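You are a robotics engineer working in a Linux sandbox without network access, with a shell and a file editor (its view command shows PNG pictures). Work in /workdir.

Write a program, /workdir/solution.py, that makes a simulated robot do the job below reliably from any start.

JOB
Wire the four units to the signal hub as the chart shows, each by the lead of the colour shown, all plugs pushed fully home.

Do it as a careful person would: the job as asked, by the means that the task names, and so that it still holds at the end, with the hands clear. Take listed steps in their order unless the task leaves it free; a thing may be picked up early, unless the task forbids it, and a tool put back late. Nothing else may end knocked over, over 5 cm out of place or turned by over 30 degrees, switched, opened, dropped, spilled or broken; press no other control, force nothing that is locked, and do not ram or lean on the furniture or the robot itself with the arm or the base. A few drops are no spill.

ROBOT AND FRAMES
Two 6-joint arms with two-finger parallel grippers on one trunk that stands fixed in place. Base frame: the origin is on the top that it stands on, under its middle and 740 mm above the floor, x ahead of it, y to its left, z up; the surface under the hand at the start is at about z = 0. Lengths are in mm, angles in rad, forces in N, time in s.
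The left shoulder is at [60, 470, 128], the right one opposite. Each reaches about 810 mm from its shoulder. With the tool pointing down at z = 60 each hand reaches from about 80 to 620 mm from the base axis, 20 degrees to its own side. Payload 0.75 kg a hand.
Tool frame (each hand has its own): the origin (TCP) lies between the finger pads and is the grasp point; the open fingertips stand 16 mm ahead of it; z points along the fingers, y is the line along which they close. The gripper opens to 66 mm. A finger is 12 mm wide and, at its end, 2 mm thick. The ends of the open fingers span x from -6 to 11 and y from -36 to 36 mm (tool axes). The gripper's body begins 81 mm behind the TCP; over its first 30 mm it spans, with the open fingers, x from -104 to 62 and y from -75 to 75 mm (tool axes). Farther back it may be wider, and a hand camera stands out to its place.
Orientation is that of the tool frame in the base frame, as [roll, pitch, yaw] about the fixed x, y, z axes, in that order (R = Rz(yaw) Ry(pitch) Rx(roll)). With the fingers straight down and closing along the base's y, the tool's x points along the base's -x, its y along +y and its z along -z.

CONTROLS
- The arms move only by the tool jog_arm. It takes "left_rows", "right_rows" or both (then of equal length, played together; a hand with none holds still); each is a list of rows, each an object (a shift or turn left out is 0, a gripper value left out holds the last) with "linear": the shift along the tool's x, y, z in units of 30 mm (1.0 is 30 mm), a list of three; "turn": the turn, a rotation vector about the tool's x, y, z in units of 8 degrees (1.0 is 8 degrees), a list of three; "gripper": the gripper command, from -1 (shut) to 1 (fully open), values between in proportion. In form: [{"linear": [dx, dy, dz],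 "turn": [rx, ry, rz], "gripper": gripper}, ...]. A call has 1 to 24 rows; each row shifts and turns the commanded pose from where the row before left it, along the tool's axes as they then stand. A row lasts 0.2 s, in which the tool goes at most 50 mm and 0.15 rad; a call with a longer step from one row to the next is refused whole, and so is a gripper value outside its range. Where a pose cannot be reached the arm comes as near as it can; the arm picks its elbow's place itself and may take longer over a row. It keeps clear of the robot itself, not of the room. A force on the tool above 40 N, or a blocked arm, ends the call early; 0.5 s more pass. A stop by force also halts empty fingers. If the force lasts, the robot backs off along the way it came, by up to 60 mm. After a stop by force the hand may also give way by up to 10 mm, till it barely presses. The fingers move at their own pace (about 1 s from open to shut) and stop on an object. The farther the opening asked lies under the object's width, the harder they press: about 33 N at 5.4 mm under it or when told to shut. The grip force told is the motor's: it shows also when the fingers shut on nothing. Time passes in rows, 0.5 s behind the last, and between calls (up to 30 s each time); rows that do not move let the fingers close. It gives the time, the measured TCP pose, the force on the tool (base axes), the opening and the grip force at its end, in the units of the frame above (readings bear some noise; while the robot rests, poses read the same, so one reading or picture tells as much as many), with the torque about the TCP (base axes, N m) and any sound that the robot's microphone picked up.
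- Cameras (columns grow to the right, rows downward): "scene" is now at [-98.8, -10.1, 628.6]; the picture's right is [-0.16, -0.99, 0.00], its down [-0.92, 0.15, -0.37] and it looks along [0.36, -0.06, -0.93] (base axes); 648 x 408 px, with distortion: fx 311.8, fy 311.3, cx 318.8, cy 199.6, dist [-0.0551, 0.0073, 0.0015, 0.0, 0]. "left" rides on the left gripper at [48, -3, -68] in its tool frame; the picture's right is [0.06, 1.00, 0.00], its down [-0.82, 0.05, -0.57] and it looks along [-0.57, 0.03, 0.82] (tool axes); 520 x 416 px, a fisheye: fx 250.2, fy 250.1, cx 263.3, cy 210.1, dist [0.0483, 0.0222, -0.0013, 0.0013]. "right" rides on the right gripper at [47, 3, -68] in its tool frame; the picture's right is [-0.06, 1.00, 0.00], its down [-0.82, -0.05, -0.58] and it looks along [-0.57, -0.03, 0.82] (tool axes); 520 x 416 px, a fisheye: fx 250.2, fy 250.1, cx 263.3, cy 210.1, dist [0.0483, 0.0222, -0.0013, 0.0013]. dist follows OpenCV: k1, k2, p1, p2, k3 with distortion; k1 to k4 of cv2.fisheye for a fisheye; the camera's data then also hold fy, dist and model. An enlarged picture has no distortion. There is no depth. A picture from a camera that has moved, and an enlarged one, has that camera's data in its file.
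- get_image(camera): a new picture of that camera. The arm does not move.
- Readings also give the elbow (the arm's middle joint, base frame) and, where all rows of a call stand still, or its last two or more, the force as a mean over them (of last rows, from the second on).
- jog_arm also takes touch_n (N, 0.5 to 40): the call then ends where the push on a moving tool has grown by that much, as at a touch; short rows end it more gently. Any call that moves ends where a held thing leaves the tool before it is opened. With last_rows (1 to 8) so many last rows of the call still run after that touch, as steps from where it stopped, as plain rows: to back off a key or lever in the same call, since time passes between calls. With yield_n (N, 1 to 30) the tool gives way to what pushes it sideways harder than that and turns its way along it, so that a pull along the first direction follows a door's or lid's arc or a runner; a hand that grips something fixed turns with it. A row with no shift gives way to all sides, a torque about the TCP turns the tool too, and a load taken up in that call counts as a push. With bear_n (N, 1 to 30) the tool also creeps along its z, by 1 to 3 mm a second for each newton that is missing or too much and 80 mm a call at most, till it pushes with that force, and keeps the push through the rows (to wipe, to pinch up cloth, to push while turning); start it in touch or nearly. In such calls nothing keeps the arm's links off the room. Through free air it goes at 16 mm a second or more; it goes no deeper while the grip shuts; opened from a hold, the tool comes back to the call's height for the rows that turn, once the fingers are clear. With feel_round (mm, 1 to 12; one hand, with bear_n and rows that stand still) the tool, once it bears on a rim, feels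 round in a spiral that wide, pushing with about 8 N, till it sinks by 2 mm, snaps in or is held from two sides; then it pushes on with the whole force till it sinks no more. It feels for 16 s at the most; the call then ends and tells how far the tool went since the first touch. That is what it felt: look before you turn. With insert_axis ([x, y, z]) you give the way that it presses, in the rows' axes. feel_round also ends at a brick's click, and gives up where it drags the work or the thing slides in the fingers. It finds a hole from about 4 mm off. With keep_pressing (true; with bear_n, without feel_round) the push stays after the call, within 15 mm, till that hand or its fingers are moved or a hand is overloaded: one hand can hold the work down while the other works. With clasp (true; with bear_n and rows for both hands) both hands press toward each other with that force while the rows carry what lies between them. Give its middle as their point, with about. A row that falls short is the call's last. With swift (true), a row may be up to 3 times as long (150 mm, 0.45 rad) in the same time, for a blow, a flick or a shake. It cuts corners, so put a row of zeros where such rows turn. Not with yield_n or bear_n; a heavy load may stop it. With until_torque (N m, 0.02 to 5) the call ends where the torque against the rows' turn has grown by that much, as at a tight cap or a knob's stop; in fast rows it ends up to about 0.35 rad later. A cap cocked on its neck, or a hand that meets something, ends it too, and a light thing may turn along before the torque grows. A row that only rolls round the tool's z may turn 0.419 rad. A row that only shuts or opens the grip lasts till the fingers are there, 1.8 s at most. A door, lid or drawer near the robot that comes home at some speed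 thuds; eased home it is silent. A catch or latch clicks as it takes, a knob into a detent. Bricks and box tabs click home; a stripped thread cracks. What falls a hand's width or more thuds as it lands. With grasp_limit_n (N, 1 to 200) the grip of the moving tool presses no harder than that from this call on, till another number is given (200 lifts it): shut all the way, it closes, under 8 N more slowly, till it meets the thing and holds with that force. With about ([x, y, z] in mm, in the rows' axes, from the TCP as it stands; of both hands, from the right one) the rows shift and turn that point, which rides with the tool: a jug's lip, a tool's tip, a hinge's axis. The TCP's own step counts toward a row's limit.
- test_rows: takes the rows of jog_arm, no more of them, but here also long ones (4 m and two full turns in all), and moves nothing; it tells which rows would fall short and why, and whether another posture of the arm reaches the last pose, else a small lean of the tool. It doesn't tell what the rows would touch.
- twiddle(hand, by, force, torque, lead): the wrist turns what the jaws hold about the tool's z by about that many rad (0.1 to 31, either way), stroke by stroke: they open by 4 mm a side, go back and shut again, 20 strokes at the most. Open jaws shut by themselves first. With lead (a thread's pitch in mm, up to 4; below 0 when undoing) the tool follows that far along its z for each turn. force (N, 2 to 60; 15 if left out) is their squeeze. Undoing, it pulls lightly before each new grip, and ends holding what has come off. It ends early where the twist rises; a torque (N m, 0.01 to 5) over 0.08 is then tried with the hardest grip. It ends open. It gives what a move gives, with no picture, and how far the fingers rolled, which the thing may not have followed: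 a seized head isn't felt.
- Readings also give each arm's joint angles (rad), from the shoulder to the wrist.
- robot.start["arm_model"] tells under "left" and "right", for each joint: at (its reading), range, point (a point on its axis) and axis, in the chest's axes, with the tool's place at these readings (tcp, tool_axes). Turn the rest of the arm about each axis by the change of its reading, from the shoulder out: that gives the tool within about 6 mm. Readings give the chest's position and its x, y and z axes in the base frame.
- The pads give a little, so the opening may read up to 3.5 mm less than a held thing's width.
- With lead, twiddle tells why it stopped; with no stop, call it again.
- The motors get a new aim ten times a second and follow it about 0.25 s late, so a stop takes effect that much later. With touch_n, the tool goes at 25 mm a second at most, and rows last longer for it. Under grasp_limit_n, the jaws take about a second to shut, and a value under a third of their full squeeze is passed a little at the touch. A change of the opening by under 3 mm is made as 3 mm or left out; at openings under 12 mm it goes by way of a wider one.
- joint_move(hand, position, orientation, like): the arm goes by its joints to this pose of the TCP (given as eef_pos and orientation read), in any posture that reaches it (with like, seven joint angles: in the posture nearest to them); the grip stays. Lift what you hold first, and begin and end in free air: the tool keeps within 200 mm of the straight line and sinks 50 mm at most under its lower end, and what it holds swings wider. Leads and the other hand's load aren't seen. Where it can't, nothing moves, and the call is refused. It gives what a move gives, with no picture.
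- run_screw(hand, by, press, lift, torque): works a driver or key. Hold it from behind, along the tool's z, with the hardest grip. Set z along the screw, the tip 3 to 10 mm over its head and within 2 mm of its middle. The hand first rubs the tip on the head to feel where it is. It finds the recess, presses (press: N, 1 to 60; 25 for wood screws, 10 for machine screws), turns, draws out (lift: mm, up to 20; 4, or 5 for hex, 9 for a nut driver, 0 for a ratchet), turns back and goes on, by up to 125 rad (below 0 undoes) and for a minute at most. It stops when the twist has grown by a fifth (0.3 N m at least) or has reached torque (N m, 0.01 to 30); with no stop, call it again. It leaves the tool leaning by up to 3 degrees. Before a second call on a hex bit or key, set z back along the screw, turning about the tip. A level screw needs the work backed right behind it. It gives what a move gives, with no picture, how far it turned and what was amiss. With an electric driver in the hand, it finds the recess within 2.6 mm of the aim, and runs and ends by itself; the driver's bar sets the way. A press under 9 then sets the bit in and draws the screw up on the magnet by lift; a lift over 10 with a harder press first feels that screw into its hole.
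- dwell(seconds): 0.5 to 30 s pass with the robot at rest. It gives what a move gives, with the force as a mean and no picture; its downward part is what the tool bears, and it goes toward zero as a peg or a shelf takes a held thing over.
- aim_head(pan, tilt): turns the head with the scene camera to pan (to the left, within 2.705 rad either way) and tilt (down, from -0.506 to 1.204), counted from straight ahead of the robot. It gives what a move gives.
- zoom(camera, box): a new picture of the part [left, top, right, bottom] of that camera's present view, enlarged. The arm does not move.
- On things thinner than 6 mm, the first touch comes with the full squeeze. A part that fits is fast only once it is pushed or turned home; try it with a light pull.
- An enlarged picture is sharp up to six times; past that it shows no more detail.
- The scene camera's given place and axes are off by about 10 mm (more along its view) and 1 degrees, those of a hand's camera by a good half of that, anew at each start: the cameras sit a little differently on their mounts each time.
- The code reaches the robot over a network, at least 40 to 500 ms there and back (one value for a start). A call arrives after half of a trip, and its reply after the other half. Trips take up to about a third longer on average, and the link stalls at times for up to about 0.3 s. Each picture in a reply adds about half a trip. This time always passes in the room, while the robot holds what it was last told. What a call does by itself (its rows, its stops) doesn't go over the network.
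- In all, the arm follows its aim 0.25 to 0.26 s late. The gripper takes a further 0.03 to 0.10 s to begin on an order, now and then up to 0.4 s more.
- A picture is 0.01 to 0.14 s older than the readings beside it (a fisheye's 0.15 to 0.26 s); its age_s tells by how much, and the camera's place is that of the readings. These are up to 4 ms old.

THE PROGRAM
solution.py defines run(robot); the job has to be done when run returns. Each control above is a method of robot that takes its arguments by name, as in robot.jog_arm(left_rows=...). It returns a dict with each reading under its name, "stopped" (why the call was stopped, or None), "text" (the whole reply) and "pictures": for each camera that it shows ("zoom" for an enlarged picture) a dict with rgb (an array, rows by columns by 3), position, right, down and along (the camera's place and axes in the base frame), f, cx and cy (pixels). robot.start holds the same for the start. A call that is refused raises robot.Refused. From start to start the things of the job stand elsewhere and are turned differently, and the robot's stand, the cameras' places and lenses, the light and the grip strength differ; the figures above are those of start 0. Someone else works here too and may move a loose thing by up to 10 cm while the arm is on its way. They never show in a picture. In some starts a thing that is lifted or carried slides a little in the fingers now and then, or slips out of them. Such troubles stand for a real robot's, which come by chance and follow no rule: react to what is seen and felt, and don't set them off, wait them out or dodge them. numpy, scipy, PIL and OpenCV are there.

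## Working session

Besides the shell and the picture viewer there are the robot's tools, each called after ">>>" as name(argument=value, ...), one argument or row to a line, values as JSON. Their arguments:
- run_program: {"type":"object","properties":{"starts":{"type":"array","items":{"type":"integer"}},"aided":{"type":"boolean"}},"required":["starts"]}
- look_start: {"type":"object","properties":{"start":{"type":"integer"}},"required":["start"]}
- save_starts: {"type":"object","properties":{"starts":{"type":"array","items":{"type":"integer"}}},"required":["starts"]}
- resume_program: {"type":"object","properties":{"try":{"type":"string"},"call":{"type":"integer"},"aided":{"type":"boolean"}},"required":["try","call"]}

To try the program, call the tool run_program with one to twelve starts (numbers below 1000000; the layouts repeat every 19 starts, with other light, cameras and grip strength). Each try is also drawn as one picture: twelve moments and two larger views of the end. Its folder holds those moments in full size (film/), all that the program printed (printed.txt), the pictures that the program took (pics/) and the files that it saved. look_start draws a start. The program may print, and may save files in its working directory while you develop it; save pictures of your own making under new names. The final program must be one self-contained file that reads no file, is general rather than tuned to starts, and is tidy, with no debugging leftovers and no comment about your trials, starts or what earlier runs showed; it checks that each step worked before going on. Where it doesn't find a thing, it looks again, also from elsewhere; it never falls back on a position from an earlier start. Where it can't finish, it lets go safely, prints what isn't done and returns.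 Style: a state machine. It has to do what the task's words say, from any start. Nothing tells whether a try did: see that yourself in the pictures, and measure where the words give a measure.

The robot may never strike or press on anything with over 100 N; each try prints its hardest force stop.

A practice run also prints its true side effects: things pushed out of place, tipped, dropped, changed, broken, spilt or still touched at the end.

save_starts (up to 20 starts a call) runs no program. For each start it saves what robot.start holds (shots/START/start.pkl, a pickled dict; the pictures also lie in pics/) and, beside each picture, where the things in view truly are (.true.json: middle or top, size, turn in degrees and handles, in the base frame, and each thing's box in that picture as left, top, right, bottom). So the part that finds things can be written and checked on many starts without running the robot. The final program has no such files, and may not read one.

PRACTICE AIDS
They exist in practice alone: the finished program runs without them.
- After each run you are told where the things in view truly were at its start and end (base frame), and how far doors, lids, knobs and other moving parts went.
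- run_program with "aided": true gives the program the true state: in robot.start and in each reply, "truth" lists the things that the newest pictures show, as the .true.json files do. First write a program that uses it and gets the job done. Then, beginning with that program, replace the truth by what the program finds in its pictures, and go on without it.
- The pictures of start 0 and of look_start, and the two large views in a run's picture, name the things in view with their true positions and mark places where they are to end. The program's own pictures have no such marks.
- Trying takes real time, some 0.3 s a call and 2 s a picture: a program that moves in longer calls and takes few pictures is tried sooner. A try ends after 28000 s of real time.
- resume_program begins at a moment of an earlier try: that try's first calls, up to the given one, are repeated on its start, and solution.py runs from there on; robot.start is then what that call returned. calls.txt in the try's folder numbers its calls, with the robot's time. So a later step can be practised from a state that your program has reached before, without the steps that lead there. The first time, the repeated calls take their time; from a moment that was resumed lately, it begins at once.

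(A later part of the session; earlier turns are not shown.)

```bash
cd /workdir && cat src/f_cal.py src/g_plan.py
```

```text
# ---------------------------------------------------------------- calibration on the sockets

class Rig(Pose):
    """The row of boxes. Its x points into the sockets; `spread` holds their y: the hub's four, then the units'."""

    def __init__(self, x, y, yaw, *units):
        super().__init__([x, y, 0.0], turn(UP, yaw))
        self.figures = np.array([x, y, yaw, *units])
        self.yaw = yaw
        self.inward = self.R[:, 0]
        self.spread = np.r_[HUB_PITCH * np.array([1.5, 0.5, -0.5, -1.5]), units]
        self.sockets = self.point([[0.0, y, SOCKET_HEIGHT] for y in self.spread])

    @classmethod
    def through(cls, hub, units):
        along = unit(units[0] - units[-1])
        scale = 3 * HUB_PITCH / np.linalg.norm(hub[0] - hub[-1])
        return cls(*hub.mean(0)[:2], yaw_of(along) - np.pi / 2, *((units - hub.mean(0)) @ along * scale))


def sight_sockets(view, sockets, doubt):
    """Which sockets a picture shows where, as (indices, rays in the camera's frame), if its axes are off by `doubt`."""
    spots = dark_spots(view.rgb, 3.0, 26.0)
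    if not spots:
        return [], []
    rays = view.rays([spot[0] for spot in spots])
    ranges = np.linalg.norm(sockets - view.p, axis=1)
    expected = (sockets - view.p) / ranges[:, None]
    size = np.array([spot[1] for spot in spots])[:, None] * ranges / (2 * SOCKET_RADIUS * view.focal[0])
    possible = (rays @ expected.T > np.cos(doubt)) & (size > 0.7) & (size < 1.5)
    best, pairs = 0.0, []
    for (a, i), (b, j) in itertools.combinations_with_replacement(np.argwhere(possible), 2):
        if (a == b) != (i == j):
            continue
        spin = Rotation.align_vectors(expected[sorted({i, j})], rays[[a] if a == b else [a, b] if i < j else [b, a]])[0]
        off = np.where(possible, np.arccos(np.clip(spin.apply(rays) @ expected.T, -1, 1)), np.inf)
        matched = [(off[:, k].argmin(), k) for k in range(len(sockets)) if off[:, k].min() < 0.025]
        score = sum(1 - off[pair] / 0.05 for pair in matched) - 0.7 * spin.magnitude() / doubt
        if score > best:
            best, pairs = score, matched
    return [k for _, k in pairs], rays[[a for a, _ in pairs]] @ view.R


class Calibration:
    """Finds the rig's place, the offsets of the joints' readings and the cameras' mounts from sightings."""

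    RIG_DOUBT = np.array([15.0, 15.0, 0.02, 6.0, 6.0, 6.0, 6.0])
    ARM_DOUBT = np.array([0.02, 0.02, 0.02, 0.05, 0.05, 0.05, 4.0, 4.0, 4.0, 0.008, 0.008, 0.008])

    def __init__(self, arms, rig):
        self.arms, self.rig = arms, rig
        self.first = np.r_[rig.figures, np.zeros(12 * len(arms))]
        self.doubt = np.r_[self.RIG_DOUBT, np.tile(self.ARM_DOUBT, len(arms))]
        self.x = np.zeros(len(self.first))
        self.sightings = {arm: [] for arm in arms}
        self.tips = {}

    def adopt(self, x):
        figures = self.first + x * self.doubt
        self.rig = Rig(*figures[:7])
        for arm, own in zip(self.arms, figures[7:].reshape(-1, 12)):
            arm.offsets, arm.mount = own[:6], nudge(own[6:])

    def misses(self, arm):
        """For each sighting of an arm the angles between the rays seen and expected."""
        camera = arm.lens.times(arm.mount)
        return [bearings(arm.forward(q + arm.offsets).times(camera), self.rig.sockets[indices]) - rays
                for q, indices, rays in self.sightings[arm]]

    def misfit(self, x):
        self.adopt(x)
        parts = [miss.ravel() / 0.002 for arm in self.arms for miss in self.misses(arm)]
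        parts += [(bearings(arm.lens.times(arm.mount), fingertips(arm.FULL_WIDTH)) - rays).ravel() / 0.001
                  for arm, rays in self.tips.items()]
        parts = np.concatenate(parts)
        return np.r_[x, parts / (1 + (parts / 2) ** 2) ** 0.25]

    def fit(self):
        self.x = least_squares(self.misfit, self.x, ftol=1e-3, max_nfev=25).x
        self.adopt(self.x)

    def agreeing(self, arm):
        """How many of an arm's sightings the fit explains."""
        return sum(np.abs(miss).max() < 0.008 for miss in self.misses(arm))


def bearings(camera, points):
    local = camera.local(points)
    return local / np.linalg.norm(local, axis=1)[:, None]


def head_correction(view, rays, sockets):
    """The move of the head's camera, in its own frame, that puts its rays through the sockets."""
    doubt = np.array([8.0, 8.0, 12.0, 0.015, 0.015, 0.015])

    def misfit(x):
        return np.r_[x, (bearings(view.times(nudge(x * doubt)), sockets) - rays).ravel() / 0.001]

    return nudge(least_squares(misfit, np.zeros(6), loss="soft_l1").x * doubt)


# ---------------------------------------------------------------- planning

TILT = 22.0
HOLD = np.array([0.0, 0.0, 12.0])  # where the middle of a held handle lies in the tool's frame
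REACH_SPARE = 22.0


@dataclass(frozen=True)
class Grasp:
    """How the hand meets a plug: angles in degrees, and how far ahead of the handle's middle the fingers close."""
    tilt: float = TILT
    roll: float = 0.0
    skew: float = 0.0
    ahead: float = 0.0

    @property
    def opening(self):
        return 25.0 + 0.3 * abs(self.skew)

    @property
    def awkwardness(self):
        return abs(self.tilt - TILT) / 12 + abs(self.roll) / 14 + abs(self.skew) / 18 + abs(self.ahead) / 10

    def pose(self, plug):
        lean = hand_pose(np.zeros(3), *np.radians([self.skew, self.tilt, self.roll]))
        axes = frame(plug.axis, np.cross(UP, plug.axis)) @ lean.R
        return Pose(plug.centre + self.ahead * plug.axis - axes @ (HOLD + [0.0, 0.0, abs(self.roll) / 8]), axes)

    def held(self, colour):
        """Where the plug should lie in the tool's frame once the fingers have shut on it."""
        axis = direction(np.pi, np.radians(self.tilt))
        return Plug(colour, HOLD - self.ahead * axis, axis)


GRASPS = sorted((Grasp(*way) for way in itertools.product((TILT, 32.0, 12.0), (0.0, 13.0, -13.0),
                                                          (0.0, 15.0, -15.0, 30.0, -30.0), (0.0, -7.0, 5.0))),
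                key=lambda grasp: grasp.awkwardness)


@dataclass
class Task:
    """A plug to take to a socket or, where the arm cannot reach that, to a spot for the other arm."""
    arm: Arm
    plug: Plug
    grasp: Grasp = Grasp()
    socket: int = None
    spot: Plug = None
    held: Plug = None


def pose_putting(held, tip, axis):
    """The pose of the tool at which a held plug has its tip at a place and points along an axis."""
    axes = frame(axis, np.cross(UP, axis)) @ frame(held.axis, [0.0, 1.0, 0.0]).T
    return Pose(tip - axes @ held.tip, axes)


def gripper_points(opening):
    """Points on the fingers, the rail, the camera with its bracket, and the wrist, in the tool's frame."""
    points = []
    for z in np.linspace(16, -69, 9):
        x, y = np.interp(-z, [-16, 59], [6, 28]), opening / 2 + np.interp(-z, [-16, 34, 69], [2, 24, 27])
        points += itertools.product((-x, 0, x), (-y, y), [z])
    points += itertools.product((-35, 0, 30), np.linspace(-76, 76, 9), (-69, -106))
    points += itertools.product([62], (-16, 16), (-59, -85))
    points += itertools.product((-65, -110), (-28, 0, 28), (-88, -138))
    points += itertools.product((-40, 0, 40), (-40, 0, 40), (-150, -200, -240))
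    return np.array(points, float)


class Planner:
    """Picks the next plug, the hand and grasp for it, and where it goes."""

    def __init__(self, arms, rig, table, plugs, filled):
        self.arms, self.rig, self.table, self.plugs = arms, rig, table, plugs
        boxes = [([0, -102, 0], [75, 102, 66])]
        for y in rig.spread[4:]:
            boxes += [([0, y - 42, 0], [70, y + 42, 66]), ([10, y - 38, 0], [70, y + 38, 135])]
        boxes += [([-55, rig.spread[socket] - 9, 0], [0, rig.spread[socket] + 9, 43]) for socket in filled]
        pole = rig.local(np.zeros(3))
        boxes += [(pole - [50, 50, 0], pole + [48, 50, 45]), (pole - [120, 30, 0], pole + [30, 30, 700])]
        for arm in arms:
            foot = rig.local(arm.pivots[0] * [1, 1, 0])
            boxes.append((foot - [95, 95, 0], foot + [95, 95, 190]))
        self.low, self.high = np.array(boxes, float).transpose(1, 0, 2)

    def clearance(self, pose, opening):
        points = self.rig.local(pose.point(gripper_points(opening)))[:, None]
        return np.linalg.norm(np.maximum(np.maximum(self.low - points, points - self.high), 0), axis=2).min()

    def fits(self, arm, plug, grasp, spare=5.0):
        pose = grasp.pose(plug)
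        return self.clearance(pose, grasp.opening) > 6.0 and all(
            arm.joints_for(pose.shifted(height * UP), spare) is not None for height in (0.0, 70.0))

    def reaches(self, arm, socket):
        seated = Plug("", self.rig.sockets[socket] - HANDLE_LENGTH / 2 * self.rig.inward, self.rig.inward)
        return arm.joints_for(Grasp().pose(seated), REACH_SPARE) is not None

    def best_grasp(self, arm, plug, failures):
        """The cost of the best grasp of a plug with an arm, and that grasp; or None."""
        things = self.table.clutter(self.plugs, plug)
        options = []
        for grasp in GRASPS:
            beside = np.linspace(10, grasp.opening / 2 + 6, 5)
            crowd = self.table.share(things, [plug.centre + grasp.ahead * plug.axis],
                                     np.array([yaw_of(plug.axis) + np.radians(grasp.skew)]),
                                     np.linspace(-9, 9, 10), np.r_[beside, -beside]).item()
            options.append((grasp.awkwardness + 12 * crowd + 1.5 * failures[plug.colour, arm.hand, grasp], grasp))
        options.sort(key=lambda option: option[0])
        return next((option for option in options if self.fits(arm, plug, option[1])), None)

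    def free_spot(self, plug, side, arms):
        """A clear place to lay a plug where all these arms can take it, pointing to that side if may be; or None."""
        things = self.table.clutter([other for other in self.plugs if other is not plug], plug)
        things -= 0.6 * self.table.masks[plug.colour] * things
        options = []
        for back, y, yaw in itertools.product(range(90, 330, 15), range(-150, 151, 15), (0, 20, 40, 60, 80)):
            spot = Plug(plug.colour, self.rig.point([-back, y, HANDLE_RADIUS]), direction(side * np.radians(yaw)))
            if spot.centre[0] > 110 and abs(spot.centre[1] - 70 * spot.axis[1]) < 85:
                centres, yaws = [spot.centre], np.array([yaw_of(spot.axis)])
                under = self.table.share(things, centres, yaws, np.arange(-30, 48, 3), np.arange(-21, 22, 3)).item()
                around = self.table.share(things, centres, yaws, np.arange(-60, 70, 4), np.arange(-48, 49, 4)).item()
                options.append((40 * under + 20 * around + abs(yaw - 50) / 80 + abs(back - 140) / 200, spot))
        options.sort(key=lambda option: option[0])
        return next((spot for _, spot in options if self.clearance(Grasp().pose(spot), 25.0) > 25.0
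                     and all(self.fits(arm, spot, Grasp(), 25.0) for arm in arms)), None)

    def next_task(self, open_sockets, begun, failures):
        """The task to do next, given the open sockets by colour; or None."""
        options = []
        for plug, arm in itertools.product(self.plugs, self.arms):
            if arm.side * plug.centre[1] < -200:
                continue
            option = self.best_grasp(arm, plug, failures)
            if option is None:
                continue
            cost, grasp = option
            socket = next((socket for socket in open_sockets[plug.colour] if self.reaches(arm, socket)), None)
            cost += (-self.rig.local(plug.centre)[0] / 50 - 3.0 * (plug.colour == begun) + 3.0 * (socket is None)
                     + failures[plug.colour])
            log("  option", plug.colour, plug.centre[:2], arm.hand, grasp, socket, cost)  # dev
            options.append((cost, Task(arm, plug, grasp, socket)))
        for _, task in sorted(options, key=lambda option: option[0]):
            if task.socket is None:
                task.spot = self.free_spot(task.plug, -task.arm.side, self.arms)
            if task.socket is not None or task.spot is not None:
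                return task
        return None
```

```bash
cd /workdir && cat src/h_job.py src/i_steps.py; cat devhead.py build.py dev.py summ.py show.py maps.py
```

```text
# ---------------------------------------------------------------- the job

MOST_ROUNDS = 24
MOST_PUSH = 34.0
HEAD_AIMS = [(0.0, 0.98), (0.0, 0.85), (0.15, 1.05), (-0.15, 0.92)]

# Where a hand looks at the sockets from: before the faces, to its own side, height, yaw to that side, tilt (degrees).
CALIBRATION_VIEWS = [(150, 110, 125, -22, 28), (140, 60, 115, 0, 30), (150, 210, 135, -45, 15), (160, 270, 110, 0, 30),
                     (130, 350, 95, -35, 22), (70, 335, 80, 0, 22), (70, 205, 80, 0, 22), (120, 170, 85, 25, 22),
                     (110, 80, 80, -25, 22), (80, 30, 80, 0, 22)]


class Job:
    def __init__(self, robot):
        self.robot = robot
        self.arms = [Arm(robot, hand) for hand in SIDE]
        self.head = None
        self.head_fix = Pose()
        self.rig = None
        self.wanted = {}  # socket -> colour
        self.home = set()
        self.entered = set()
        self.task = None
        self.rounds = 0
        self.failures = Counter()

    # ---- looking with the head

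    def park(self, arm):
        arm.move(hand_pose([230.0, arm.side * 430.0, 280.0]), step=40.0)

    def aim_head(self, pan, tilt):
        self.robot.aim_head(pan=pan, tilt=tilt)
        self.robot.dwell(seconds=0.5)
        self.head = View(self.robot.get_image(camera="scene")["pictures"]["scene"])

    def head_view(self, points):
        """An enlarged picture of these points from the head."""
        place = self.head.times(self.head_fix)
        reply = self.robot.zoom(camera="scene", box=self.head.placed(place).box(points))
        return View(reply["pictures"]["zoom"]).placed(place)

    def read_rig(self):
        """The sockets as the head sees them, and the colour that the chart asks for in each; or None."""
        tiles = [[[x, y + dy, SOCKET_HEIGHT] for x in (250, 510) for dy in (-180, 180)] for y in (-300, 0, 300)]
        found = pick_sockets([place for tile in tiles for place in socket_candidates(self.head_view(tile))])
        if found is None:
            return None
        sockets, rig = np.vstack(found), Rig.through(*found)
        labels = []
        for index, place in enumerate(sockets):
            view = self.head_view([place + rig.R @ [0, y, z] for y in (-50, 50) for z in (-10, 35)])
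            labels.append(socket_label(view, place, rig.inward, 14 if index < 4 else 40))
        for half, far in ((290, 190), (380, 290)):
            chart = rig.point([[x, y, z] for y in (-half, half) for x, z in ((90, 10), (far, 230))])
            words = chart_words(self.head_view(chart).rgb)
            if words is not None:
                units = match_print([name for name, _ in words.values()], labels[4:])
                ports = match_print([letter for _, letter in words.values()], labels[:4])
                if units is not None and ports is not None:
                    return sockets, rig, dict(zip([*map(int, ports), *(4 + int(u) for u in units)], 2 * list(words)))
        return None

    def map_table(self):
        """Maps at the height of lying plugs and of seated ones."""
        tiles = [[[x, y, 0.0] for x in (20, self.rig.p[0] + 20) for y in ys] for ys in ((-420, 20), (-20, 420))]
        views = [self.head_view(tile) for tile in tiles]
        return TableMap(views, self.rig, HANDLE_RADIUS), TableMap(views, self.rig, SOCKET_HEIGHT)

    # ---- states

    def survey(self):
        for arm in self.arms:
            self.park(arm)
        for pan, tilt in HEAD_AIMS:
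            self.aim_head(pan, tilt)
            reading = self.read_rig()
            if reading is not None:
                self.head_sockets, self.rig, self.wanted = reading
                log("rig", self.rig.figures, self.wanted)  # dev
                return self.calibrate
        return None

    def calibrate(self):
        calibration = Calibration(self.arms, self.rig)
        for arm in self.arms:
            finger_box = arm.lens.box([[6.0, y, z] for y in (-50, 50) for z in (-10, 40)])
            fingers = [arm.picture(finger_box).placed(arm.lens)]
            for count, (back, side, height, yaw, tilt) in enumerate(CALIBRATION_VIEWS):
                rig = calibration.rig
                pose = hand_pose(rig.point([-back, arm.side * side, height]), rig.yaw + arm.side * np.radians(yaw),
                                 np.radians(tilt))
                if arm.joints_for(pose) is None:
                    continue
                arm.move(pose)
                view = arm.picture()
                known = len(calibration.sightings[arm]) > 0
                indices, rays = sight_sockets(view, rig.sockets, 0.1 if known else 0.25)
                if len(indices) >= (1 if known else 4):
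                    calibration.sightings[arm].append((arm.q, indices, rays))
                    calibration.fit()
                if count % 2 == 0:
                    fingers.append(arm.picture(finger_box).placed(arm.lens))
            rays = fingertip_rays(fingers, arm.FULL_WIDTH)
            calibration.tips[arm] = rays @ arm.lens.R
            calibration.fit()
            self.park(arm)
        for arm in self.arms:  # dev
            log("cal", arm.hand, arm.offsets * 1e3, arm.mount.p, rotvec(arm.mount.R) * 1e3, [(len(m), round(float(np.abs(m).max()) * 1e3, 1)) for m in calibration.misses(arm)])  # dev
        self.rig = calibration.rig
        self.head_fix = head_correction(self.head, bearings(self.head, self.head_sockets), self.rig.sockets)
        log("rig", self.rig.figures, np.degrees(self.rig.yaw), "head", self.head_fix.p, rotvec(self.head_fix.R) * 1e3)  # dev
        return self.choose

    def choose(self):
        """Look at the table and decide what to do next."""
        self.rounds += 1
        table, strip = self.map_table()
        keep("map", table.rgb)  # dev
        depths = {socket: strip.depth_in(self.rig.sockets[socket], self.rig.inward, self.wanted[socket])
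                  for socket in self.entered}
        log("ROUND", self.rounds, "home", sorted(self.home), depths)  # dev
        self.entered = {socket for socket, depth in depths.items() if depth is not None}
        self.home = {socket for socket in self.home & self.entered if depths[socket] > PIN_LENGTH - 6}
        if len(self.home) == len(self.wanted) or self.rounds > MOST_ROUNDS:
            return None

        open_sockets = {colour: [socket for socket in sorted(self.wanted) if self.wanted[socket] == colour
                                 and socket not in self.entered] for colour in HUES}
        seats = [table.on_map(self.head.placed(self.head.times(self.head_fix)), self.rig.sockets[socket] + (depths[socket] - TIP_AHEAD) * self.rig.inward)
                 for socket in self.entered]
        plugs = [plug for colour in HUES for plug in table.plugs(colour, seats)[:len(open_sockets[colour])]]
        self.planner = Planner(self.arms, self.rig, table, plugs, self.entered)
        for socket in self.entered - self.home:
            arm = min(self.arms, key=lambda arm: -arm.side * self.rig.sockets[socket][1])
            centre = self.rig.sockets[socket] + (depths[socket] - TIP_AHEAD) * self.rig.inward
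            self.task = Task(arm, Plug(self.wanted[socket], centre, self.rig.inward), socket=socket)
            return self.press
        self.task = self.planner.next_task(open_sockets, self.task and self.task.plug.colour, self.failures)
        if self.task is None:
            return None
        log("TASK", self.task.arm.hand, self.task.plug, self.task.grasp, self.task.socket, self.task.spot)  # dev
        return self.pick

    def see_lying(self, arm, guess):
        """Where a plug that is not held really is."""
        view = arm.look(guess.surface(-40.0, TIP_AHEAD, 18.0))
        keep("lying", view, guess)  # dev
        plug = fit_plug(view, guess)
        if plug is None or not boot_behind(view, plug):
            raise Setback(f"the {guess.colour} plug is not where it was seen")
        log("lying", plug.centre, np.degrees(yaw_of(plug.axis)), np.degrees(plug.axis[2]), "moved", plug.centre - guess.centre)  # dev
        return plug

    def see_held(self, also=np.zeros((0, 3))):
        """Measure anew how the plug lies in the fingers; gives the picture."""
        arm, task = self.task.arm, self.task
        if not 11.0 < arm.width < 17.0:
            raise Setback(f"the fingers are {arm.width} mm apart, not on a handle")
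        view = arm.look(np.vstack([task.held.carried(arm.pose).surface(-28.0, TIP_AHEAD + 4, 13.0), also]))
        keep("held", view, task.held.carried(arm.pose))  # dev
        plug = fit_plug(view, task.held.carried(arm.pose), held=True)
        if plug is None:
            raise Setback("the held plug cannot be made out")
        task.held = plug.carried(arm.pose.inverse())
        log("held", task.held.centre, task.held.tip, np.degrees(np.arcsin(task.held.axis[2])))  # dev
        return view

    def pick(self):
        arm, grasp, plug = self.task.arm, self.task.grasp, self.task.plug
        arm.grip(grasp.opening)
        hover = grasp.pose(plug).shifted(45 * UP - 12 * plug.axis)
        arm.move(hover.shifted(arm.headroom(hover, 110.0) * UP), hover)
        plug = self.see_lying(arm, plug)
        arm.settle(grasp.pose(plug).shifted(20 * UP), 2.0, tries=4)
        plug = self.see_lying(arm, plug)
        pose = grasp.pose(plug)
        arm.settle(pose.shifted(9 * UP), 1.5, tries=5)
        arm.settle(pose, [2.0, 2.0, 1.0], tries=4)
        arm.grip(0.0)
        log("grip", arm.width, arm.reply[arm.hand + "_grasp_force"])  # dev
        self.task.held = grasp.held(plug.colour)
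        if not 11.0 < arm.width < 17.0:
            raise Setback(f"the fingers are {arm.width} mm apart, not on a handle")
        arm.move(pose.shifted(60 * UP), step=20.0)
        self.see_held()
        return self.lay_down if self.task.socket is None else self.insert

    def carry(self, *poses):
        """Take the held plug out to the open strip between the pole and the rig, then through the poses."""
        arm = self.task.arm
        place = self.rig.local(arm.pose.p)[0]
        shift = np.clip(place, 140.0 - self.rig.p[0], -110.0) - place
        arm.move(*([arm.pose.shifted(shift * self.rig.inward)] if abs(shift) > 10 else []), *poses, step=20.0)

    def lay_down(self):
        arm, spot = self.task.arm, self.task.spot
        pose = pose_putting(self.task.held, spot.tip, spot.axis)
        self.carry(pose.shifted(60 * UP))
        self.see_held()
        pose = pose_putting(self.task.held, spot.tip, spot.axis)
        arm.settle(pose.shifted(15 * UP), 3.0, tries=3)
        arm.settle(pose.shifted(0.5 * UP), [4.0, 4.0, 1.5], tries=3)
        return self.withdraw

    def insert(self):
        arm, task, inward = self.task.arm, self.task, self.rig.inward
        socket = self.rig.sockets[task.socket]

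        def at(depth, height=0.0):
            return pose_putting(task.held, socket + depth * inward + height * UP, inward)

        def depth():
            return (arm.pose.point(task.held.tip) - socket) @ inward

        self.carry(at(-65.0, 40.0))
        self.see_held()
        arm.move(at(-28.0, 25.0), at(-22.0, 6.0), step=15.0)
        for attempt in range(4):
            for gap, within in ((15.0, 1.5), (6.0, 1.2))[attempt > 0:]:
                arm.settle(at(-gap), within, task.held.tip, tries=5)
                view = self.see_held(ring(socket, inward, 9.0))
                keep("socket", view, socket, inward, task.held.carried(arm.pose))  # dev
                found = fit_socket(view, socket, inward, task.held.carried(arm.pose))
                log("socket moved", found and ((found[0] - socket) @ self.rig.R, found[1]))  # dev
                if found is not None:
                    socket = found[0]
            arm.settle(at(-2.5), [1.5, 0.7, 0.7], task.held.tip)
            for step in (0.5, 3.5, 6.5, 9.5):
                if depth() > step - 7.5:
                    arm.step_to(at(step), 0.03)
                    log("step", step, (arm.pose.point(task.held.tip) - socket) @ self.rig.R, arm.force)  # dev
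            if depth() > 5.0:
                self.entered.add(task.socket)
                if self.push(at, depth):
                    self.home.add(task.socket)
                return self.withdraw
        raise Setback("the pin does not find the socket")

    def push(self, at, depth):
        """Push the plug on with growing force until it snaps home; tells whether it did."""
        arm = self.task.arm
        lead, force, snapped = np.clip(arm.aim - arm.q, -0.012, 0.012), 4.0, False
        while not snapped and force <= MOST_PUSH and depth() < PIN_LENGTH + 8:
            before = depth()
            give = arm.give(force * self.rig.inward, arm.pose.point(HOLD))
            moved = arm.send(arm.target(at(before + 4.0)) + lead + give, 4.0)
            snapped = "snap" in arm.reply["text"]
            log("push", force, depth(), arm.force, np.linalg.norm(arm.force), (arm.pose.p - at(depth()).p) @ self.rig.R)  # dev
            if not moved:
                break
            if depth() < before + 2.0:
                force += np.clip(38.0 - np.linalg.norm(arm.force), 1.0, 4.0)
        arm.send(arm.q + lead / 2, 8.0)
        return snapped

    def press(self):
        """Push a plug that is part way in home, from behind its handle."""
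        arm, task, inward = self.task.arm, self.task, self.rig.inward
        grasp, socket = Grasp(ahead=-25.5), self.rig.sockets[task.socket]
        arm.grip(grasp.opening)
        hover = grasp.pose(task.plug).shifted(35 * UP)
        arm.move(hover.shifted(arm.headroom(hover, 80.0) * UP - 60 * inward), hover)
        plug = self.see_lying(arm, task.plug)
        pose = grasp.pose(plug)
        arm.settle(pose.shifted(15 * UP - 2 * inward), 1.5, tries=4)
        arm.settle(pose, 1.2, tries=5)
        arm.grip(0.0)
        log("boot", arm.width)  # dev
        pose = arm.pose
        start = (plug.tip - socket) @ inward

        def depth():
            return start + (arm.pose.p - pose.p) @ inward

        if self.push(lambda deep: pose.shifted((deep - start) * inward), depth) or depth() > PIN_LENGTH - 2:
            self.home.add(task.socket)
        return self.withdraw

    def withdraw(self):
        """Let go, rise, and clear the head's view."""
        arm = self.task.arm
        arm.grip(26.0)
        clear = arm.pose.shifted(50 * UP - 8 * self.rig.inward)
        place = self.rig.local(clear.p)[0]
        away = clear.shifted((np.clip(place, 140.0 - self.rig.p[0], -90.0) - place) * self.rig.inward)
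        arm.move(clear, away.shifted(arm.headroom(away, 70.0) * UP), step=20.0)
        self.park(arm)
        return self.choose

    def recover(self):
        task = self.task
        self.failures[task.plug.colour] += 1
        self.failures[task.plug.colour, task.arm.hand, task.grasp] += 1
        return self.withdraw


def run(robot):
    job = Job(robot)
    state = job.survey
    while state is not None:
        try:
            log("STATE", state.__name__)  # dev
            state = state()
        except Setback as setback:
            print(f"Setback: {setback}.")
            log("SETBACK", setback)  # dev
            state = job.recover
    missing = [f"{job.wanted[socket]} ({'hub' if socket < 4 else 'unit'} end)" for socket in job.wanted
               if socket not in job.home]
    print("Not done: " + ", ".join(missing) if missing else "All plugs are home.")
import pickle, builtins, time, traceback
np.set_printoptions(precision=1, suppress=True, linewidth=200)
_out = open('out.txt', 'w'); _kept = []; _calls = [0]
def log(*a):
    builtins.print(f'[{_calls[0]}]', *[round(float(x), 2) if isinstance(x, (float, np.floating)) else x for x in a], file=_out, flush=True)
def log_reply(arm):
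    r = arm.reply
    _kept.append(('jog', _calls[0], arm.hand, arm.aim.copy(), arm.q.copy(), arm.force, r[arm.hand + '_moment'], arm.width))
    extra = [l for l in r['text'].split('\n') if l.strip() and not l.startswith(('left_', 'right_', 'chest', 'head ', 'time')) and 'joints allow' not in l and 'stops so far' not in l]
    if extra or r['stopped']: log('   REPLY', r['stopped'], extra)
def keep(*a): _kept.append((a[0], _calls[0]) + tuple(dict(vars(x), _cls=type(x).__name__) if isinstance(x, (Pose, Plug)) else x for x in a[1:]))
class _Counted:
    def __init__(s, robot): s._r = robot; s.start = robot.start; s.Refused = robot.Refused
    def __getattr__(s, n):
        f = getattr(s._r, n)
        def g(**k):
            _calls[0] += 1
            return f(**k)
        return g
import sys,glob,re
# python3 build.py final | dev [experiment.py]
src=''.join(open(f).read() for f in sorted(glob.glob('src/[a-w]_*.py')))
if sys.argv[1]=='final':
    src=''.join(l for l in src.splitlines(True) if not l.rstrip().endswith('# dev'))
else:
    src+='\n'+open('devhead.py').read()
    for f in sys.argv[2:]: src+='\n'+open(f).read()
    src+='''
_run = run
def run(robot):
    try: _run(_Counted(robot))
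    except Exception: log(traceback.format_exc()); print(traceback.format_exc()[-600:])
    finally: pickle.dump(_kept, open('log.pkl', 'wb'))
'''
compile(src,'solution.py','exec'); open('solution.py','w').write(src); print(len(src.splitlines()),'lines')
import pickle,sys,glob,json,time
def log(*a): pass
exec(''.join(open(f).read() for f in sorted(glob.glob('/workdir/src/[a-w]_*.py'))))
np.set_printoptions(precision=1,suppress=True,linewidth=170)
def loadview(path):
    d=json.load(open(path[:-4]+'.json')); d['rgb']=cv2.imread(path)[...,::-1].copy(); return View(d)

def revive(x):
    if isinstance(x,dict) and '_cls' in x:
        o=object.__new__(globals()[x['_cls']]); o.__dict__.update(x); return o
    return x
def kept(run,tag=None):
    return [tuple(revive(x) for x in e) for e in pickle.load(open(glob.glob(f'/workdir/runs/{run}')[0]+'/log.pkl','rb')) if tag is None or e[0]==tag]
# python3 summ.py runprefix -> one short account per start
import sys,glob,re
for d in sorted(glob.glob(f'/workdir/runs/{sys.argv[1]}_start*'),key=lambda d:int(d.split('start')[1])):
    out=[]; top=0; miss=0
    for l in open(d+'/out.txt'):
        m=re.match(r'\[(\d+)\] (.*)',l)
        if not m: 
            if 'Error' in l: out.append('CRASH '+l.strip())
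            continue
        c,t=m.groups()
        if t.startswith('TASK'):
            g=re.search(r"TASK (\w)\w+ Plug\(colour='(\w+)'.*Grasp\(tilt=(.*?), roll=(.*?), skew=(.*?), ahead=(.*?)\) (\w+)",t)
            v=[float(x) for x in g.groups()[2:6]]; out.append(f"| {g[1].upper()}{g[2][:3]}>{g[7][0]}"+('' if v==[22,0,0,0] else '(%d,%d,%d,%d)'%tuple(v))); top=0; miss=0
        elif t.startswith('push'): top=max(top,float(re.search(r'\] ([\d.]+) \[',t)[1]))
        elif t.startswith('step 0.5'):
            miss+=1
            if miss>1: out.append('retry')
        elif 'REPLY' in t:
            if 'snap' in t and 'REPLY None' in t: out.append('snap')
            else: out.append(f'<{c}:'+('40N' if 'passed its limit' in t else t.strip()[6:70])+'>')
        elif t.startswith('SETBACK'): out.append(f'<<{c}:{t[12:42]}>>')
        elif t.startswith('STATE press'): out.append('| PRESS'); top=0
        elif t.startswith('STATE withdraw') and top: out.append('%d'%top); top=0
    last=open(d+'/printed.txt').read().strip().split('\n')[-1] if glob.glob(d+'/printed.txt') else ''
    print(d.split('_')[-1],last[:100],'\n   ',' '.join(out)[:900])
# python3 show.py run tag[,tag] [calls...]  -> tmp/m.png with guess (green) and fit (magenta)
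exec(open('/workdir/dev.py').read())
run,tags=sys.argv[1],sys.argv[2].split(','); calls=[int(a) for a in sys.argv[3:]]
log=lambda *a: print('   ',*[round(float(x),2) if isinstance(x,(float,np.floating)) else x for x in a])
ims=[]
def draw(im,v,pts,c): cv2.polylines(im,[(Outline(v,pts).corners*16).astype(int)],True,c,1,cv2.LINE_AA,4)
for e in kept(run):
    if e[0] not in tags or (calls and e[1] not in calls): continue
    v=e[2]; im=np.ascontiguousarray(np.clip(v.rgb*1.5,0,255).astype(np.uint8))
    if isinstance(e[3],Plug):
        draw(im,v,e[3].surface(),(0,255,0)); p=fit_plug(v,e[3],e[0]=='held')
        if p: draw(im,v,p.surface(),(255,0,255)); draw(im,v,p.surface(16,TIP_AHEAD,PIN_RADIUS),(255,0,255))
    else:
        draw(im,v,ring(e[3],e[4],SOCKET_RADIUS),(0,255,0)); r=fit_socket(v,e[3],e[4],e[5])
        if r: draw(im,v,ring(r[0],e[4],r[1]),(255,0,255))
        if e[5]: draw(im,v,e[5].surface(16,TIP_AHEAD,PIN_RADIUS),(0,255,255))
    cv2.putText(im,f'{e[0]} {e[1]}',(5,18),0,0.6,(255,255,0),1); ims.append(im)
ims=ims[-8:]; cols=min(len(ims),4 if len(ims)>6 else 3)
while len(ims)%cols: ims.append(0*ims[0])
M=np.vstack([np.hstack(ims[i:i+cols]) for i in range(0,len(ims),cols)]); s=min(1,1300/M.shape[1],800/M.shape[0])
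cv2.imwrite('/workdir/tmp/m.png',cv2.resize(M,None,fx=s,fy=s,interpolation=cv2.INTER_AREA)[...,::-1])
# python3 maps.py run [rounds...] -> montage of table maps
exec(open('/workdir/dev.py').read())
ms=kept(sys.argv[1],'map'); sel=[int(a) for a in sys.argv[2:]] or range(1,len(ms)+1); ims=[]
for k in sel:
    m=ms[k-1 if k>0 else k]; im=np.ascontiguousarray(np.clip(m[2][::-1,::-1][40:540,110:930]*1.3,0,255).astype(np.uint8)); cv2.putText(im,f'{k} [{m[1]}]',(5,490),0,1.2,(255,0,255),2); ims.append(im)
cols=1 if len(ims)==1 else 2 if len(ims)<=4 else 3 if len(ims)<=12 else 4
while len(ims)%cols: ims.append(0*ims[0])
M=np.vstack([np.hstack(ims[i:i+cols]) for i in range(0,len(ims),cols)]); s=min(1,1300/M.shape[1])
cv2.imwrite('/workdir/tmp/m.png',cv2.resize(M,None,fx=s,fy=s,interpolation=cv2.INTER_AREA)[...,::-1])
```

```bash
cd /workdir && python3 summ.py 017; awk -F'[][]' '$2>=128 && $2<=200' runs/017_start4/out.txt | grep -v option | cut -c1-170 | head -110
```

```text
start2 Not done: green (hub end), green (unit end) 
    | Lgre>2 <<124:held plug cannot be made out>> | Lgre>2(22,0,0,5) <<136:green plug is not where it was>> | Lgre>2(22,0,0,-7) <<156:held plug cannot be made out>> | Rblu>6 snap 35 | Rblu>N | Lblu>0(12,-13,0,0) 38 | PRESS snap 10 | Lred>5 snap 26 | Lred>N | Rred>3 snap 24 | Lyel>1 snap 29 | Lyel>4 snap 25 | Rgre>2(22,-13,0,0) <<544:green plug is not where it was>> | Rgre>2(22,-13,0,5) <<553:green plug is not where it was>> | Lgre>2(22,0,30,-7) <<562:green plug is not where it was>> | Rgre>2(22,-13,0,-7) <<571:green plug is not where it was>> | Rgre>2(32,-13,0,0) <<580:green plug is not where it was>> | Lgre>2(22,0,30,5) <<590:green plug is not where it was>> | Rgre>2(12,-13,0,0) <<600:green plug is not where it was>> | Rgre>2(32,-13,0,5) <<610:green plug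 is not where it was>> | Rgre>2(12,-13,0,5) <<619:green plug is not where it was>> | Lgre>2(22,-13,-30,0) <<628:green plug is not where it 
start4 Not done: yellow (unit end) 
    | Lgre>2(22,0,15,0) retry retry <171:40N> 39 | PRESS 31 <<198:right arm was held up on its w>> | Lgre>2(22,0,0,5) retry retry snap 34 | Rblu>6 retry retry <371:40N> 38 | PRESS 33 | PRESS 34 | PRESS 27 | PRESS <473:40N> 37 | PRESS snap 27 | Rblu>N | Lblu>0 retry retry retry <<615:pin does not find the socket>> | Lblu>0(22,0,0,5) retry retry snap 32 | Lred>5 <759:40N> 38 | PRESS 34 | Rgre>7(12,0,-30,5) <<795:green plug is not where it was>> | Rgre>7(12,13,-30,0) snap 24 | Lred>N | Rred>3 snap 31 | Ryel>N(22,0,0,5) | Lyel>1 retry snap 32 | Lyel>4(32,0,-30,-7) <<1027:yellow plug is not where it wa>> | Lyel>4(32,0,-30,0) <<1036:yellow plug is not where it wa>> | Lyel>4(32,-13,0,5) <<1050:yellow plug is not where it wa>> | Lyel>4(22,-13,-30,-7) <<1059:yellow plug is not where it wa>>
[130] settle 3 [ 0.5 -0.2 -0.3]
[132] fit green 82 82 16 0.04
[132] held [-1.4  0.3 12.8] [-44.6   0.6  28.6] 20.13
[132] socket 41 41 3.81
[132] socket moved (array([-0. , -0.1, -0.3]), np.float64(3.811901291116904))
[136] settle 4 [0.8 0.3 0.7]
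[137] step 0.5 [-1.6  0.7 -2.7] [-7.5 13.7 -1.4]
[138] step 3.5 [ 2.6  0.6 -1.6] [-5.3  8.   2.2]
[139] step 6.5 [ 3.1 -0.5 -1.3] [-11.5  18.7   1.1]
[140] step 9.5 [ 3.2 -1.3 -3.2] [-13.5  17.2   2.9]
[142] settle 2 [0.7 1.2 1.1]
[144] fit green 85 85 17 0.04
[144] held [-1.2  0.3 12.1] [-45.4   1.2  24.7] 15.88
[144] socket 22 22 3.72
[144] socket moved (array([-0. , -0. ,  0.2]), np.float64(3.7165348286154156))
[146] settle 2 [ 0.4 -0.7 -0.5]
[147] step 0.5 [ 1.2 -0.2  0.4] [  6.5 -13.3  -0.8]
[148] step 3.5 [ 2.8 -0.8 -1.1] [-8.5 15.5  0.8]
[149] step 6.5 [ 2.9 -0.8 -1.1] [-9.4 13.5  1.2]
[150] step 9.5 [ 2.6 -1.4 -2. ] [-14.9  18.4   1.8]
[152] settle 2 [-0.3 -0.1  0.4]
[154] fit green 83 83 16 0.05
[154] held [-1.   0.3 11.8] [-45.8   1.2  22. ] 12.87
[154] socket moved None
[158] settle 4 [ 0.3 -0.3 -0.5]
[159] step 0.5 [-0.4 -0.4 -1.4] [-7.7 14.  -0.6]
[160] step 3.5 [ 4.3  0.3 -0.9] [-6.6  9.8 -1.8]
[161] step 6.5 [ 6.2  0.2 -1.2] [-8.4 14.3 -1. ]
[162] step 9.5 [ 9.5  0.5 -1.1] [-8.3 13.5 -1.1]
[163] push 4.0 12.37 [-11.   12.6   1.5] 16.79 [ 0.  -0.4 -0.9]
[164] push 4.0 12.57 [-15.4  20.6   0.9] 25.74 [ 0.  -0.6 -0.9]
[165] push 8.0 18.03 [-14.4  13.   -1.8] 19.48 [-0.1 -0.1 -1.2]
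[166] push 8.0 18.41 [-18.1  20.6  -0.2] 27.42 [-0.  -0.4 -1.2]
[167] push 12.0 18.99 [-21.9  21.5   1.2] 30.71 [ 0.  -0.8 -0.9]
[168] push 16.0 19.39 [-24.5  22.1   1.4] 33.02 [ 0.  -0.9 -0.9]
[169] push 20.0 19.5 [-21.7  14.3   5.1] 26.48 [ 0.  -1.  -1.1]
[170] push 24.0 20.83 [-30.7  25.5   1.7] 39.95 [-0.  -0.8 -1. ]
[171]    REPLY stopped in row 1 (left hand): the force on the tool passed its limit at 40 N (the readings are from after the stop); the commanded pose is now the measured
[171] push 25.0 20.84 [-1.8  2.9 -0.9] 3.53 [-0.  -0.6 -0.8]
[172] STATE withdraw
[175] STATE choose
[177] ROUND 2 home [] {2: 22.5}
[177] plugs red [(1.4, [148.0, 126.0], -103), (1.4, [190.0, 116.0], -102)]
[177] plugs yellow [(1.4, [180.0, -91.0], 98), (1.4, [224.0, -86.0], 95)]
[177] plugs green [(1.31, [330.0, -10.0], -26), (1.31, [330.0, -10.0], -26), (1.31, [330.0, -10.0], -26), (1.31, [404.0, -4.0], 174)]
[177] plugs blue [(1.39, [322.0, -60.0], 116), (1.39, [283.0, -78.0], 114)]
[177] STATE press
[181] fit green 141 139 15 0.05
[181] lying [380.3  -3.8  33.9] -0.13 -0.28 moved [-1.7  0.4 -0.1]
[183] settle 2 [ 0.5 -0.7 -0.3]
[186] settle 3 [ 1.1 -0.5  0.5]
[187] boot 7.0
[188] push 4.0 20.72 [-12.  -16.    1.1] 20.03 [-0.   0.9  0.2]
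[189] push 8.0 20.72 [-8.4 -3.8  4.8] 10.39 [0.  1.1 0.1]
[190] push 12.0 20.72 [-16.3 -12.9   1.1] 20.82 [0.  1.2 0.2]
[191] push 16.0 21.01 [-12.6  -1.9   5. ] 13.69 [0.  1.6 0.1]
[192] push 20.0 21.01 [-18.   -6.4   1.5] 19.16 [-0.   1.7  0.2]
[193] push 24.0 21.01 [-18.1  -2.5   3.7] 18.64 [-0.   1.7  0.2]
[194] push 28.0 21.1 [-26.3 -17.4  -1.3] 31.56 [0.  1.8 0.3]
[195] push 32.0 21.2 [-24.6  -5.6   4.2] 25.58 [0.  2.  0.4]
[196] STATE withdraw
[198] SETBACK the right arm was held up on its way
[198] STATE recover
[198] STATE withdraw
```

```bash
cd /workdir && grep -l bear_n *.py 2>/dev/null; grep -n "bear_n" *.py | cut -c1-220 | head; ls; ls runs; grep -E "push|snap|TASK|boot" runs/017_start4/out.txt | sed -E 's/Plug\(.*Grasp/G/' | cut -c1-100 | sed -n '20,110p'
```

```text
a1.py
a2.py
a3.py
a4.py
build.py
cam.py
dev.py
devhead.py
exp_grasp.py
exp_hole.py
exp_lib.py
kin.py
lib0.py
maps.py
mont.py
out.txt
pics
plot.py
plugfit.py
runs
shots
show.py
solution.py
src
start0
summ.py
t1.py
t2.py
t3.py
t4.py
t5.py
t6.py
t7.py
t8.py
t9.py
tmp
x1.py
x2.py
002_start1
003_start1
004_start1
005_start1
006_start1
006_start2
007_start1
008_start1
009_start1
010_start1
011_start1
012_start11
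012_start4
013_start1
013_start14
013_start15
013_start2
014_start0
014_start15
014_start2
015_start2
016_start2
017_start2
017_start4
[203] TASK left G(tilt=22.0, roll=0.0, skew=0.0, ahead=5.0) 2 None
[259] push 4.0 12.77 [-9.9 11.5  0.8] 15.2 [ 0.   0.  -0.5]
[260] push 8.0 18.32 [-16.4  17.5  -3.4] 24.22 [-0.   0.7 -0.7]
[261] push 8.0 20.11 [-18.6  20.5   0. ] 27.68 [-0.   0.1 -0.6]
[262] push 12.0 20.72 [-16.7  13.2   1.6] 21.35 [-0.  -0.3 -0.5]
[263] push 16.0 26.93 [-18.8  16.   -3.4] 24.92 [-0.1  0.  -0.7]
[264]    REPLY None ['heard: snap']
[264] push 16.0 31.24 [-25.4  23.2  -2.2] 34.47 [-0.1 -0.  -0.8]
[270] TASK right G(tilt=22.0, roll=0.0, skew=0.0, ahead=0.0) 6 None
[362] push 4.0 11.81 [-11.  -11.9  -1.9] 16.32 [0.2 0.6 1.2]
[363] push 4.0 11.86 [-16.5 -15.6   0.6] 22.71 [0.3 0.9 1.5]
[364] push 8.0 11.91 [-18.  -12.5   4. ] 22.28 [0.3 1.  1.6]
[365] push 12.0 12.01 [-23.2 -17.3   1.8] 29.0 [0.3 1.2 1.3]
[366] push 16.0 12.5 [-25.6 -18.6   0.1] 31.64 [0.3 1.3 0.6]
[367] push 20.0 12.99 [-27.4 -15.5   3.7] 31.7 [0.3 1.7 0.5]
[368] push 24.0 13.21 [-30.9 -17.7   0.2] 35.61 [0.3 1.9 0.7]
[369] push 26.39 14.54 [-31.4 -17.5  -1.4] 35.97 [0.2 2.1 0.9]
[370] push 28.41 17.98 [-33.5 -19.2  -1.4] 38.64 [0.2 1.3 1.6]
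[371] push 28.41 21.1 [3.4 4.1 1.6] 5.56 [0.2 0.5 1.2]
[391] boot 6.8
[392] push 4.0 13.66 [-11.6  -8.8   2.7] 14.81 [ 0.   0.4 -0.9]
[393] push 8.0 13.78 [-14.1  -7.8   1.5] 16.18 [-0.   0.9 -1.3]
[394] push 12.0 13.67 [-17.3  -9.9   1.8] 20.01 [-0.   1.3 -1.1]
[395] push 16.0 13.76 [-18.5  -6.2   3.7] 19.86 [-0.   1.8 -1.2]
[396] push 20.0 13.87 [-22.5  -9.2  -0.4] 24.31 [ 0.   1.9 -1.3]
[397] push 24.0 13.85 [-27.1 -10.8   0. ] 29.17 [-0.   2.1 -1.3]
[398] push 28.0 13.85 [-28.4 -10.9  -0.7] 30.43 [-0.   2.2 -1.2]
[399] push 32.0 14.06 [-32.  -10.6   1.4] 33.74 [-0.   2.5 -1.3]
[415] boot 6.7
[416] push 4.0 13.72 [-11.2  -7.    3.8] 13.74 [ 0.   0.2 -1.6]
[417] push 8.0 13.73 [-12.8  -5.7   4.7] 14.78 [ 0.   0.5 -1.9]
[418] push 12.0 13.84 [-15.3  -7.7   0.7] 17.14 [ 0.   0.7 -2. ]
[419] push 16.0 13.84 [-20.   -6.7   1.9] 21.18 [ 0.   0.7 -1.9]
[420] push 20.0 13.64 [-18.6  -2.7   1. ] 18.82 [ 0.   0.7 -2.2]
[421] push 24.0 13.62 [-22.7  -5.1   1.3] 23.3 [-0.   0.8 -2.2]
[422] push 28.0 13.72 [-28.7  -8.6   1.4] 29.99 [ 0.   1.  -2.2]
[423] push 32.0 13.72 [-32.9 -10.7   1.3] 34.62 [ 0.   1.2 -2.1]
[437] boot 6.7
[438] push 4.0 13.36 [-6.6 -3.8  2.8] 8.11 [-0.  -0.2 -0.9]
[439] push 8.0 13.47 [-11.   -4.6   2.4] 12.16 [-0.  -0.  -1.2]
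[440] push 12.0 13.45 [-14.9  -6.2   1.9] 16.25 [-0.   0.4 -1.5]
[441] push 16.0 13.57 [-18.7  -9.2   3.7] 21.17 [-0.   0.5 -1.8]
[442] push 20.0 13.63 [-17.9  -2.8   3.5] 18.45 [-0.   1.1 -1.6]
[443] push 24.0 13.82 [-22.1  -8.3   0.4] 23.61 [-0.   1.5 -1.5]
[444] push 28.0 14.21 [-24.4  -5.9   1.4] 25.14 [-0.   2.  -1.3]
[445] push 32.0 15.1 [-26.3  -7.6  -0.8] 27.39 [ 0.   2.8 -0.6]
[464] boot 6.7
[465] push 4.0 22.75 [-12.8  -7.3   3.1] 15.06 [-0.   0.5 -0.6]
[466] push 8.0 22.76 [-17.2 -10.2   4.8] 20.57 [ 0.   0.6 -0.6]
[467] push 12.0 22.76 [-17.7  -8.3   2. ] 19.65 [-0.   0.7 -0.6]
[468] push 16.0 22.86 [-20.5  -6.7   2.9] 21.76 [-0.   0.9 -0.6]
[469] push 20.0 23.14 [-25.3  -9.5   3. ] 27.19 [-0.   1.4 -0.5]
[470] push 24.0 23.25 [-29.2 -12.6   1.5] 31.84 [-0.   1.5 -0.4]
[471] push 28.0 23.35 [-34.5 -15.7   1.4] 37.93 [ 0.   1.6 -0.4]
[472] push 29.0 23.45 [-31.1 -10.    3.5] 32.86 [-0.   1.7 -0.3]
[473] push 33.0 23.46 [0.6 1.5 1.8] 2.42 [ 0.   1.3 -0.6]
[487] boot 6.8
[488] push 4.0 23.1 [-11.4  -6.5   2.9] 13.44 [-0.   0.5 -0.4]
[489] push 8.0 23.19 [-14.   -6.7   2.9] 15.79 [-0.   0.9 -0.2]
[490] push 12.0 23.4 [-18.4  -9.7   1.8] 20.88 [-0.   1.4 -0.1]
[491] push 16.0 24.2 [-17.4  -4.6  -0.4] 18.0 [0.  1.5 0.3]
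[492] push 20.0 24.39 [-24.7 -11.3   1.5] 27.2 [0.  1.7 0.4]
[493] push 24.0 30.05 [-19.8  -7.1  -1.8] 21.11 [0.  1.2 1.4]
[494]    REPLY None ['heard: snap']
[494] push 24.0 34.14 [-23.5  -9.   -1.9] 25.24 [0.  1.  1.3]
[500] TASK right G(tilt=22.0, roll=0.0, skew=0.0, ahead=0.0) None Plug(colour='blue', centre=array([
[528] TASK left G(tilt=22.0, roll=0.0, skew=0.0, ahead=0.0) 0 None
[620] TASK left G(tilt=22.0, roll=0.0, skew=0.0, ahead=5.0) 0 None
[693] push 4.0 13.82 [-13.4  10.9   0.4] 17.28 [ 0.   0.1 -0.3]
[694] push 8.0 19.25 [-16.   11.4  -1.5] 19.7 [-0.   0.5 -0.5]
[695] push 8.0 20.31 [-19.8  15.    0.1] 24.84 [ 0.  -0.2 -0.6]
[696] push 12.0 21.19 [-22.6  16.6  -1.1] 28.06 [ 0.  -0.2 -1. ]
[697] push 16.0 22.02 [-26.5  18.1  -1. ] 32.11 [ 0.  -0.4 -0.6]
[698] push 20.0 26.12 [-21.7  10.6  -4.2] 24.51 [-0.   0.1 -0.8]
[699]    REPLY None ['heard: snap']
[699] push 20.0 32.12 [-21.7   9.6  -5.8] 24.43 [-0.1  0.2 -0.9]
[705] TASK left G(tilt=22.0, roll=0.0, skew=0.0, ahead=0.0) 5 None
[748] push 4.0 12.04 [-11.9   8.4  -1.6] 14.65 [-0.  -0.5  0.5]
[749] push 4.0 13.0 [-14.7  10.1   0.5] 17.84 [ 0.  -0.6  0.4]
[750] push 8.0 13.57 [-19.6  11.   -0.3] 22.48 [ 0.1 -0.7  0.4]
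[751] push 12.0 14.07 [-21.3  11.3  -0.9] 24.13 [ 0.1 -0.7  0.4]
[752] push 16.0 16.4 [-24.2  12.   -4.4] 27.37 [ 0.  -0.7  0.9]
[753] push 16.0 16.38 [-27.   14.1  -2.2] 30.54 [ 0.  -0.8  0.9]
[754] push 20.0 16.78 [-30.7  13.8  -3.5] 33.84 [ 0.  -0.9  0.8]
[755] push 24.0 19.29 [-28.9  10.   -2.3] 30.67 [ 0.  -0.8  0.3]
[756] push 24.0 20.18 [-30.5  11.2  -2.1] 32.56 [ 0.  -0.7  0.2]
[757] push 28.0 22.36 [-35.1  15.6  -4. ] 38.62 [ 0.  -0.6  0.1]
[758] push 28.0 22.78 [-33.6  15.4  -3.1] 37.09 [ 0.  -0.7  0.1]
[759] push 29.0 24.11 [-0.3 -1.1 -1.4] 1.81 [-0.  -0.5 -0. ]
[772] boot 6.3
[773] push 4.0 22.7 [-12.7   7.4   4.6] 15.4 [ 0.  -0.5 -0.7]
```

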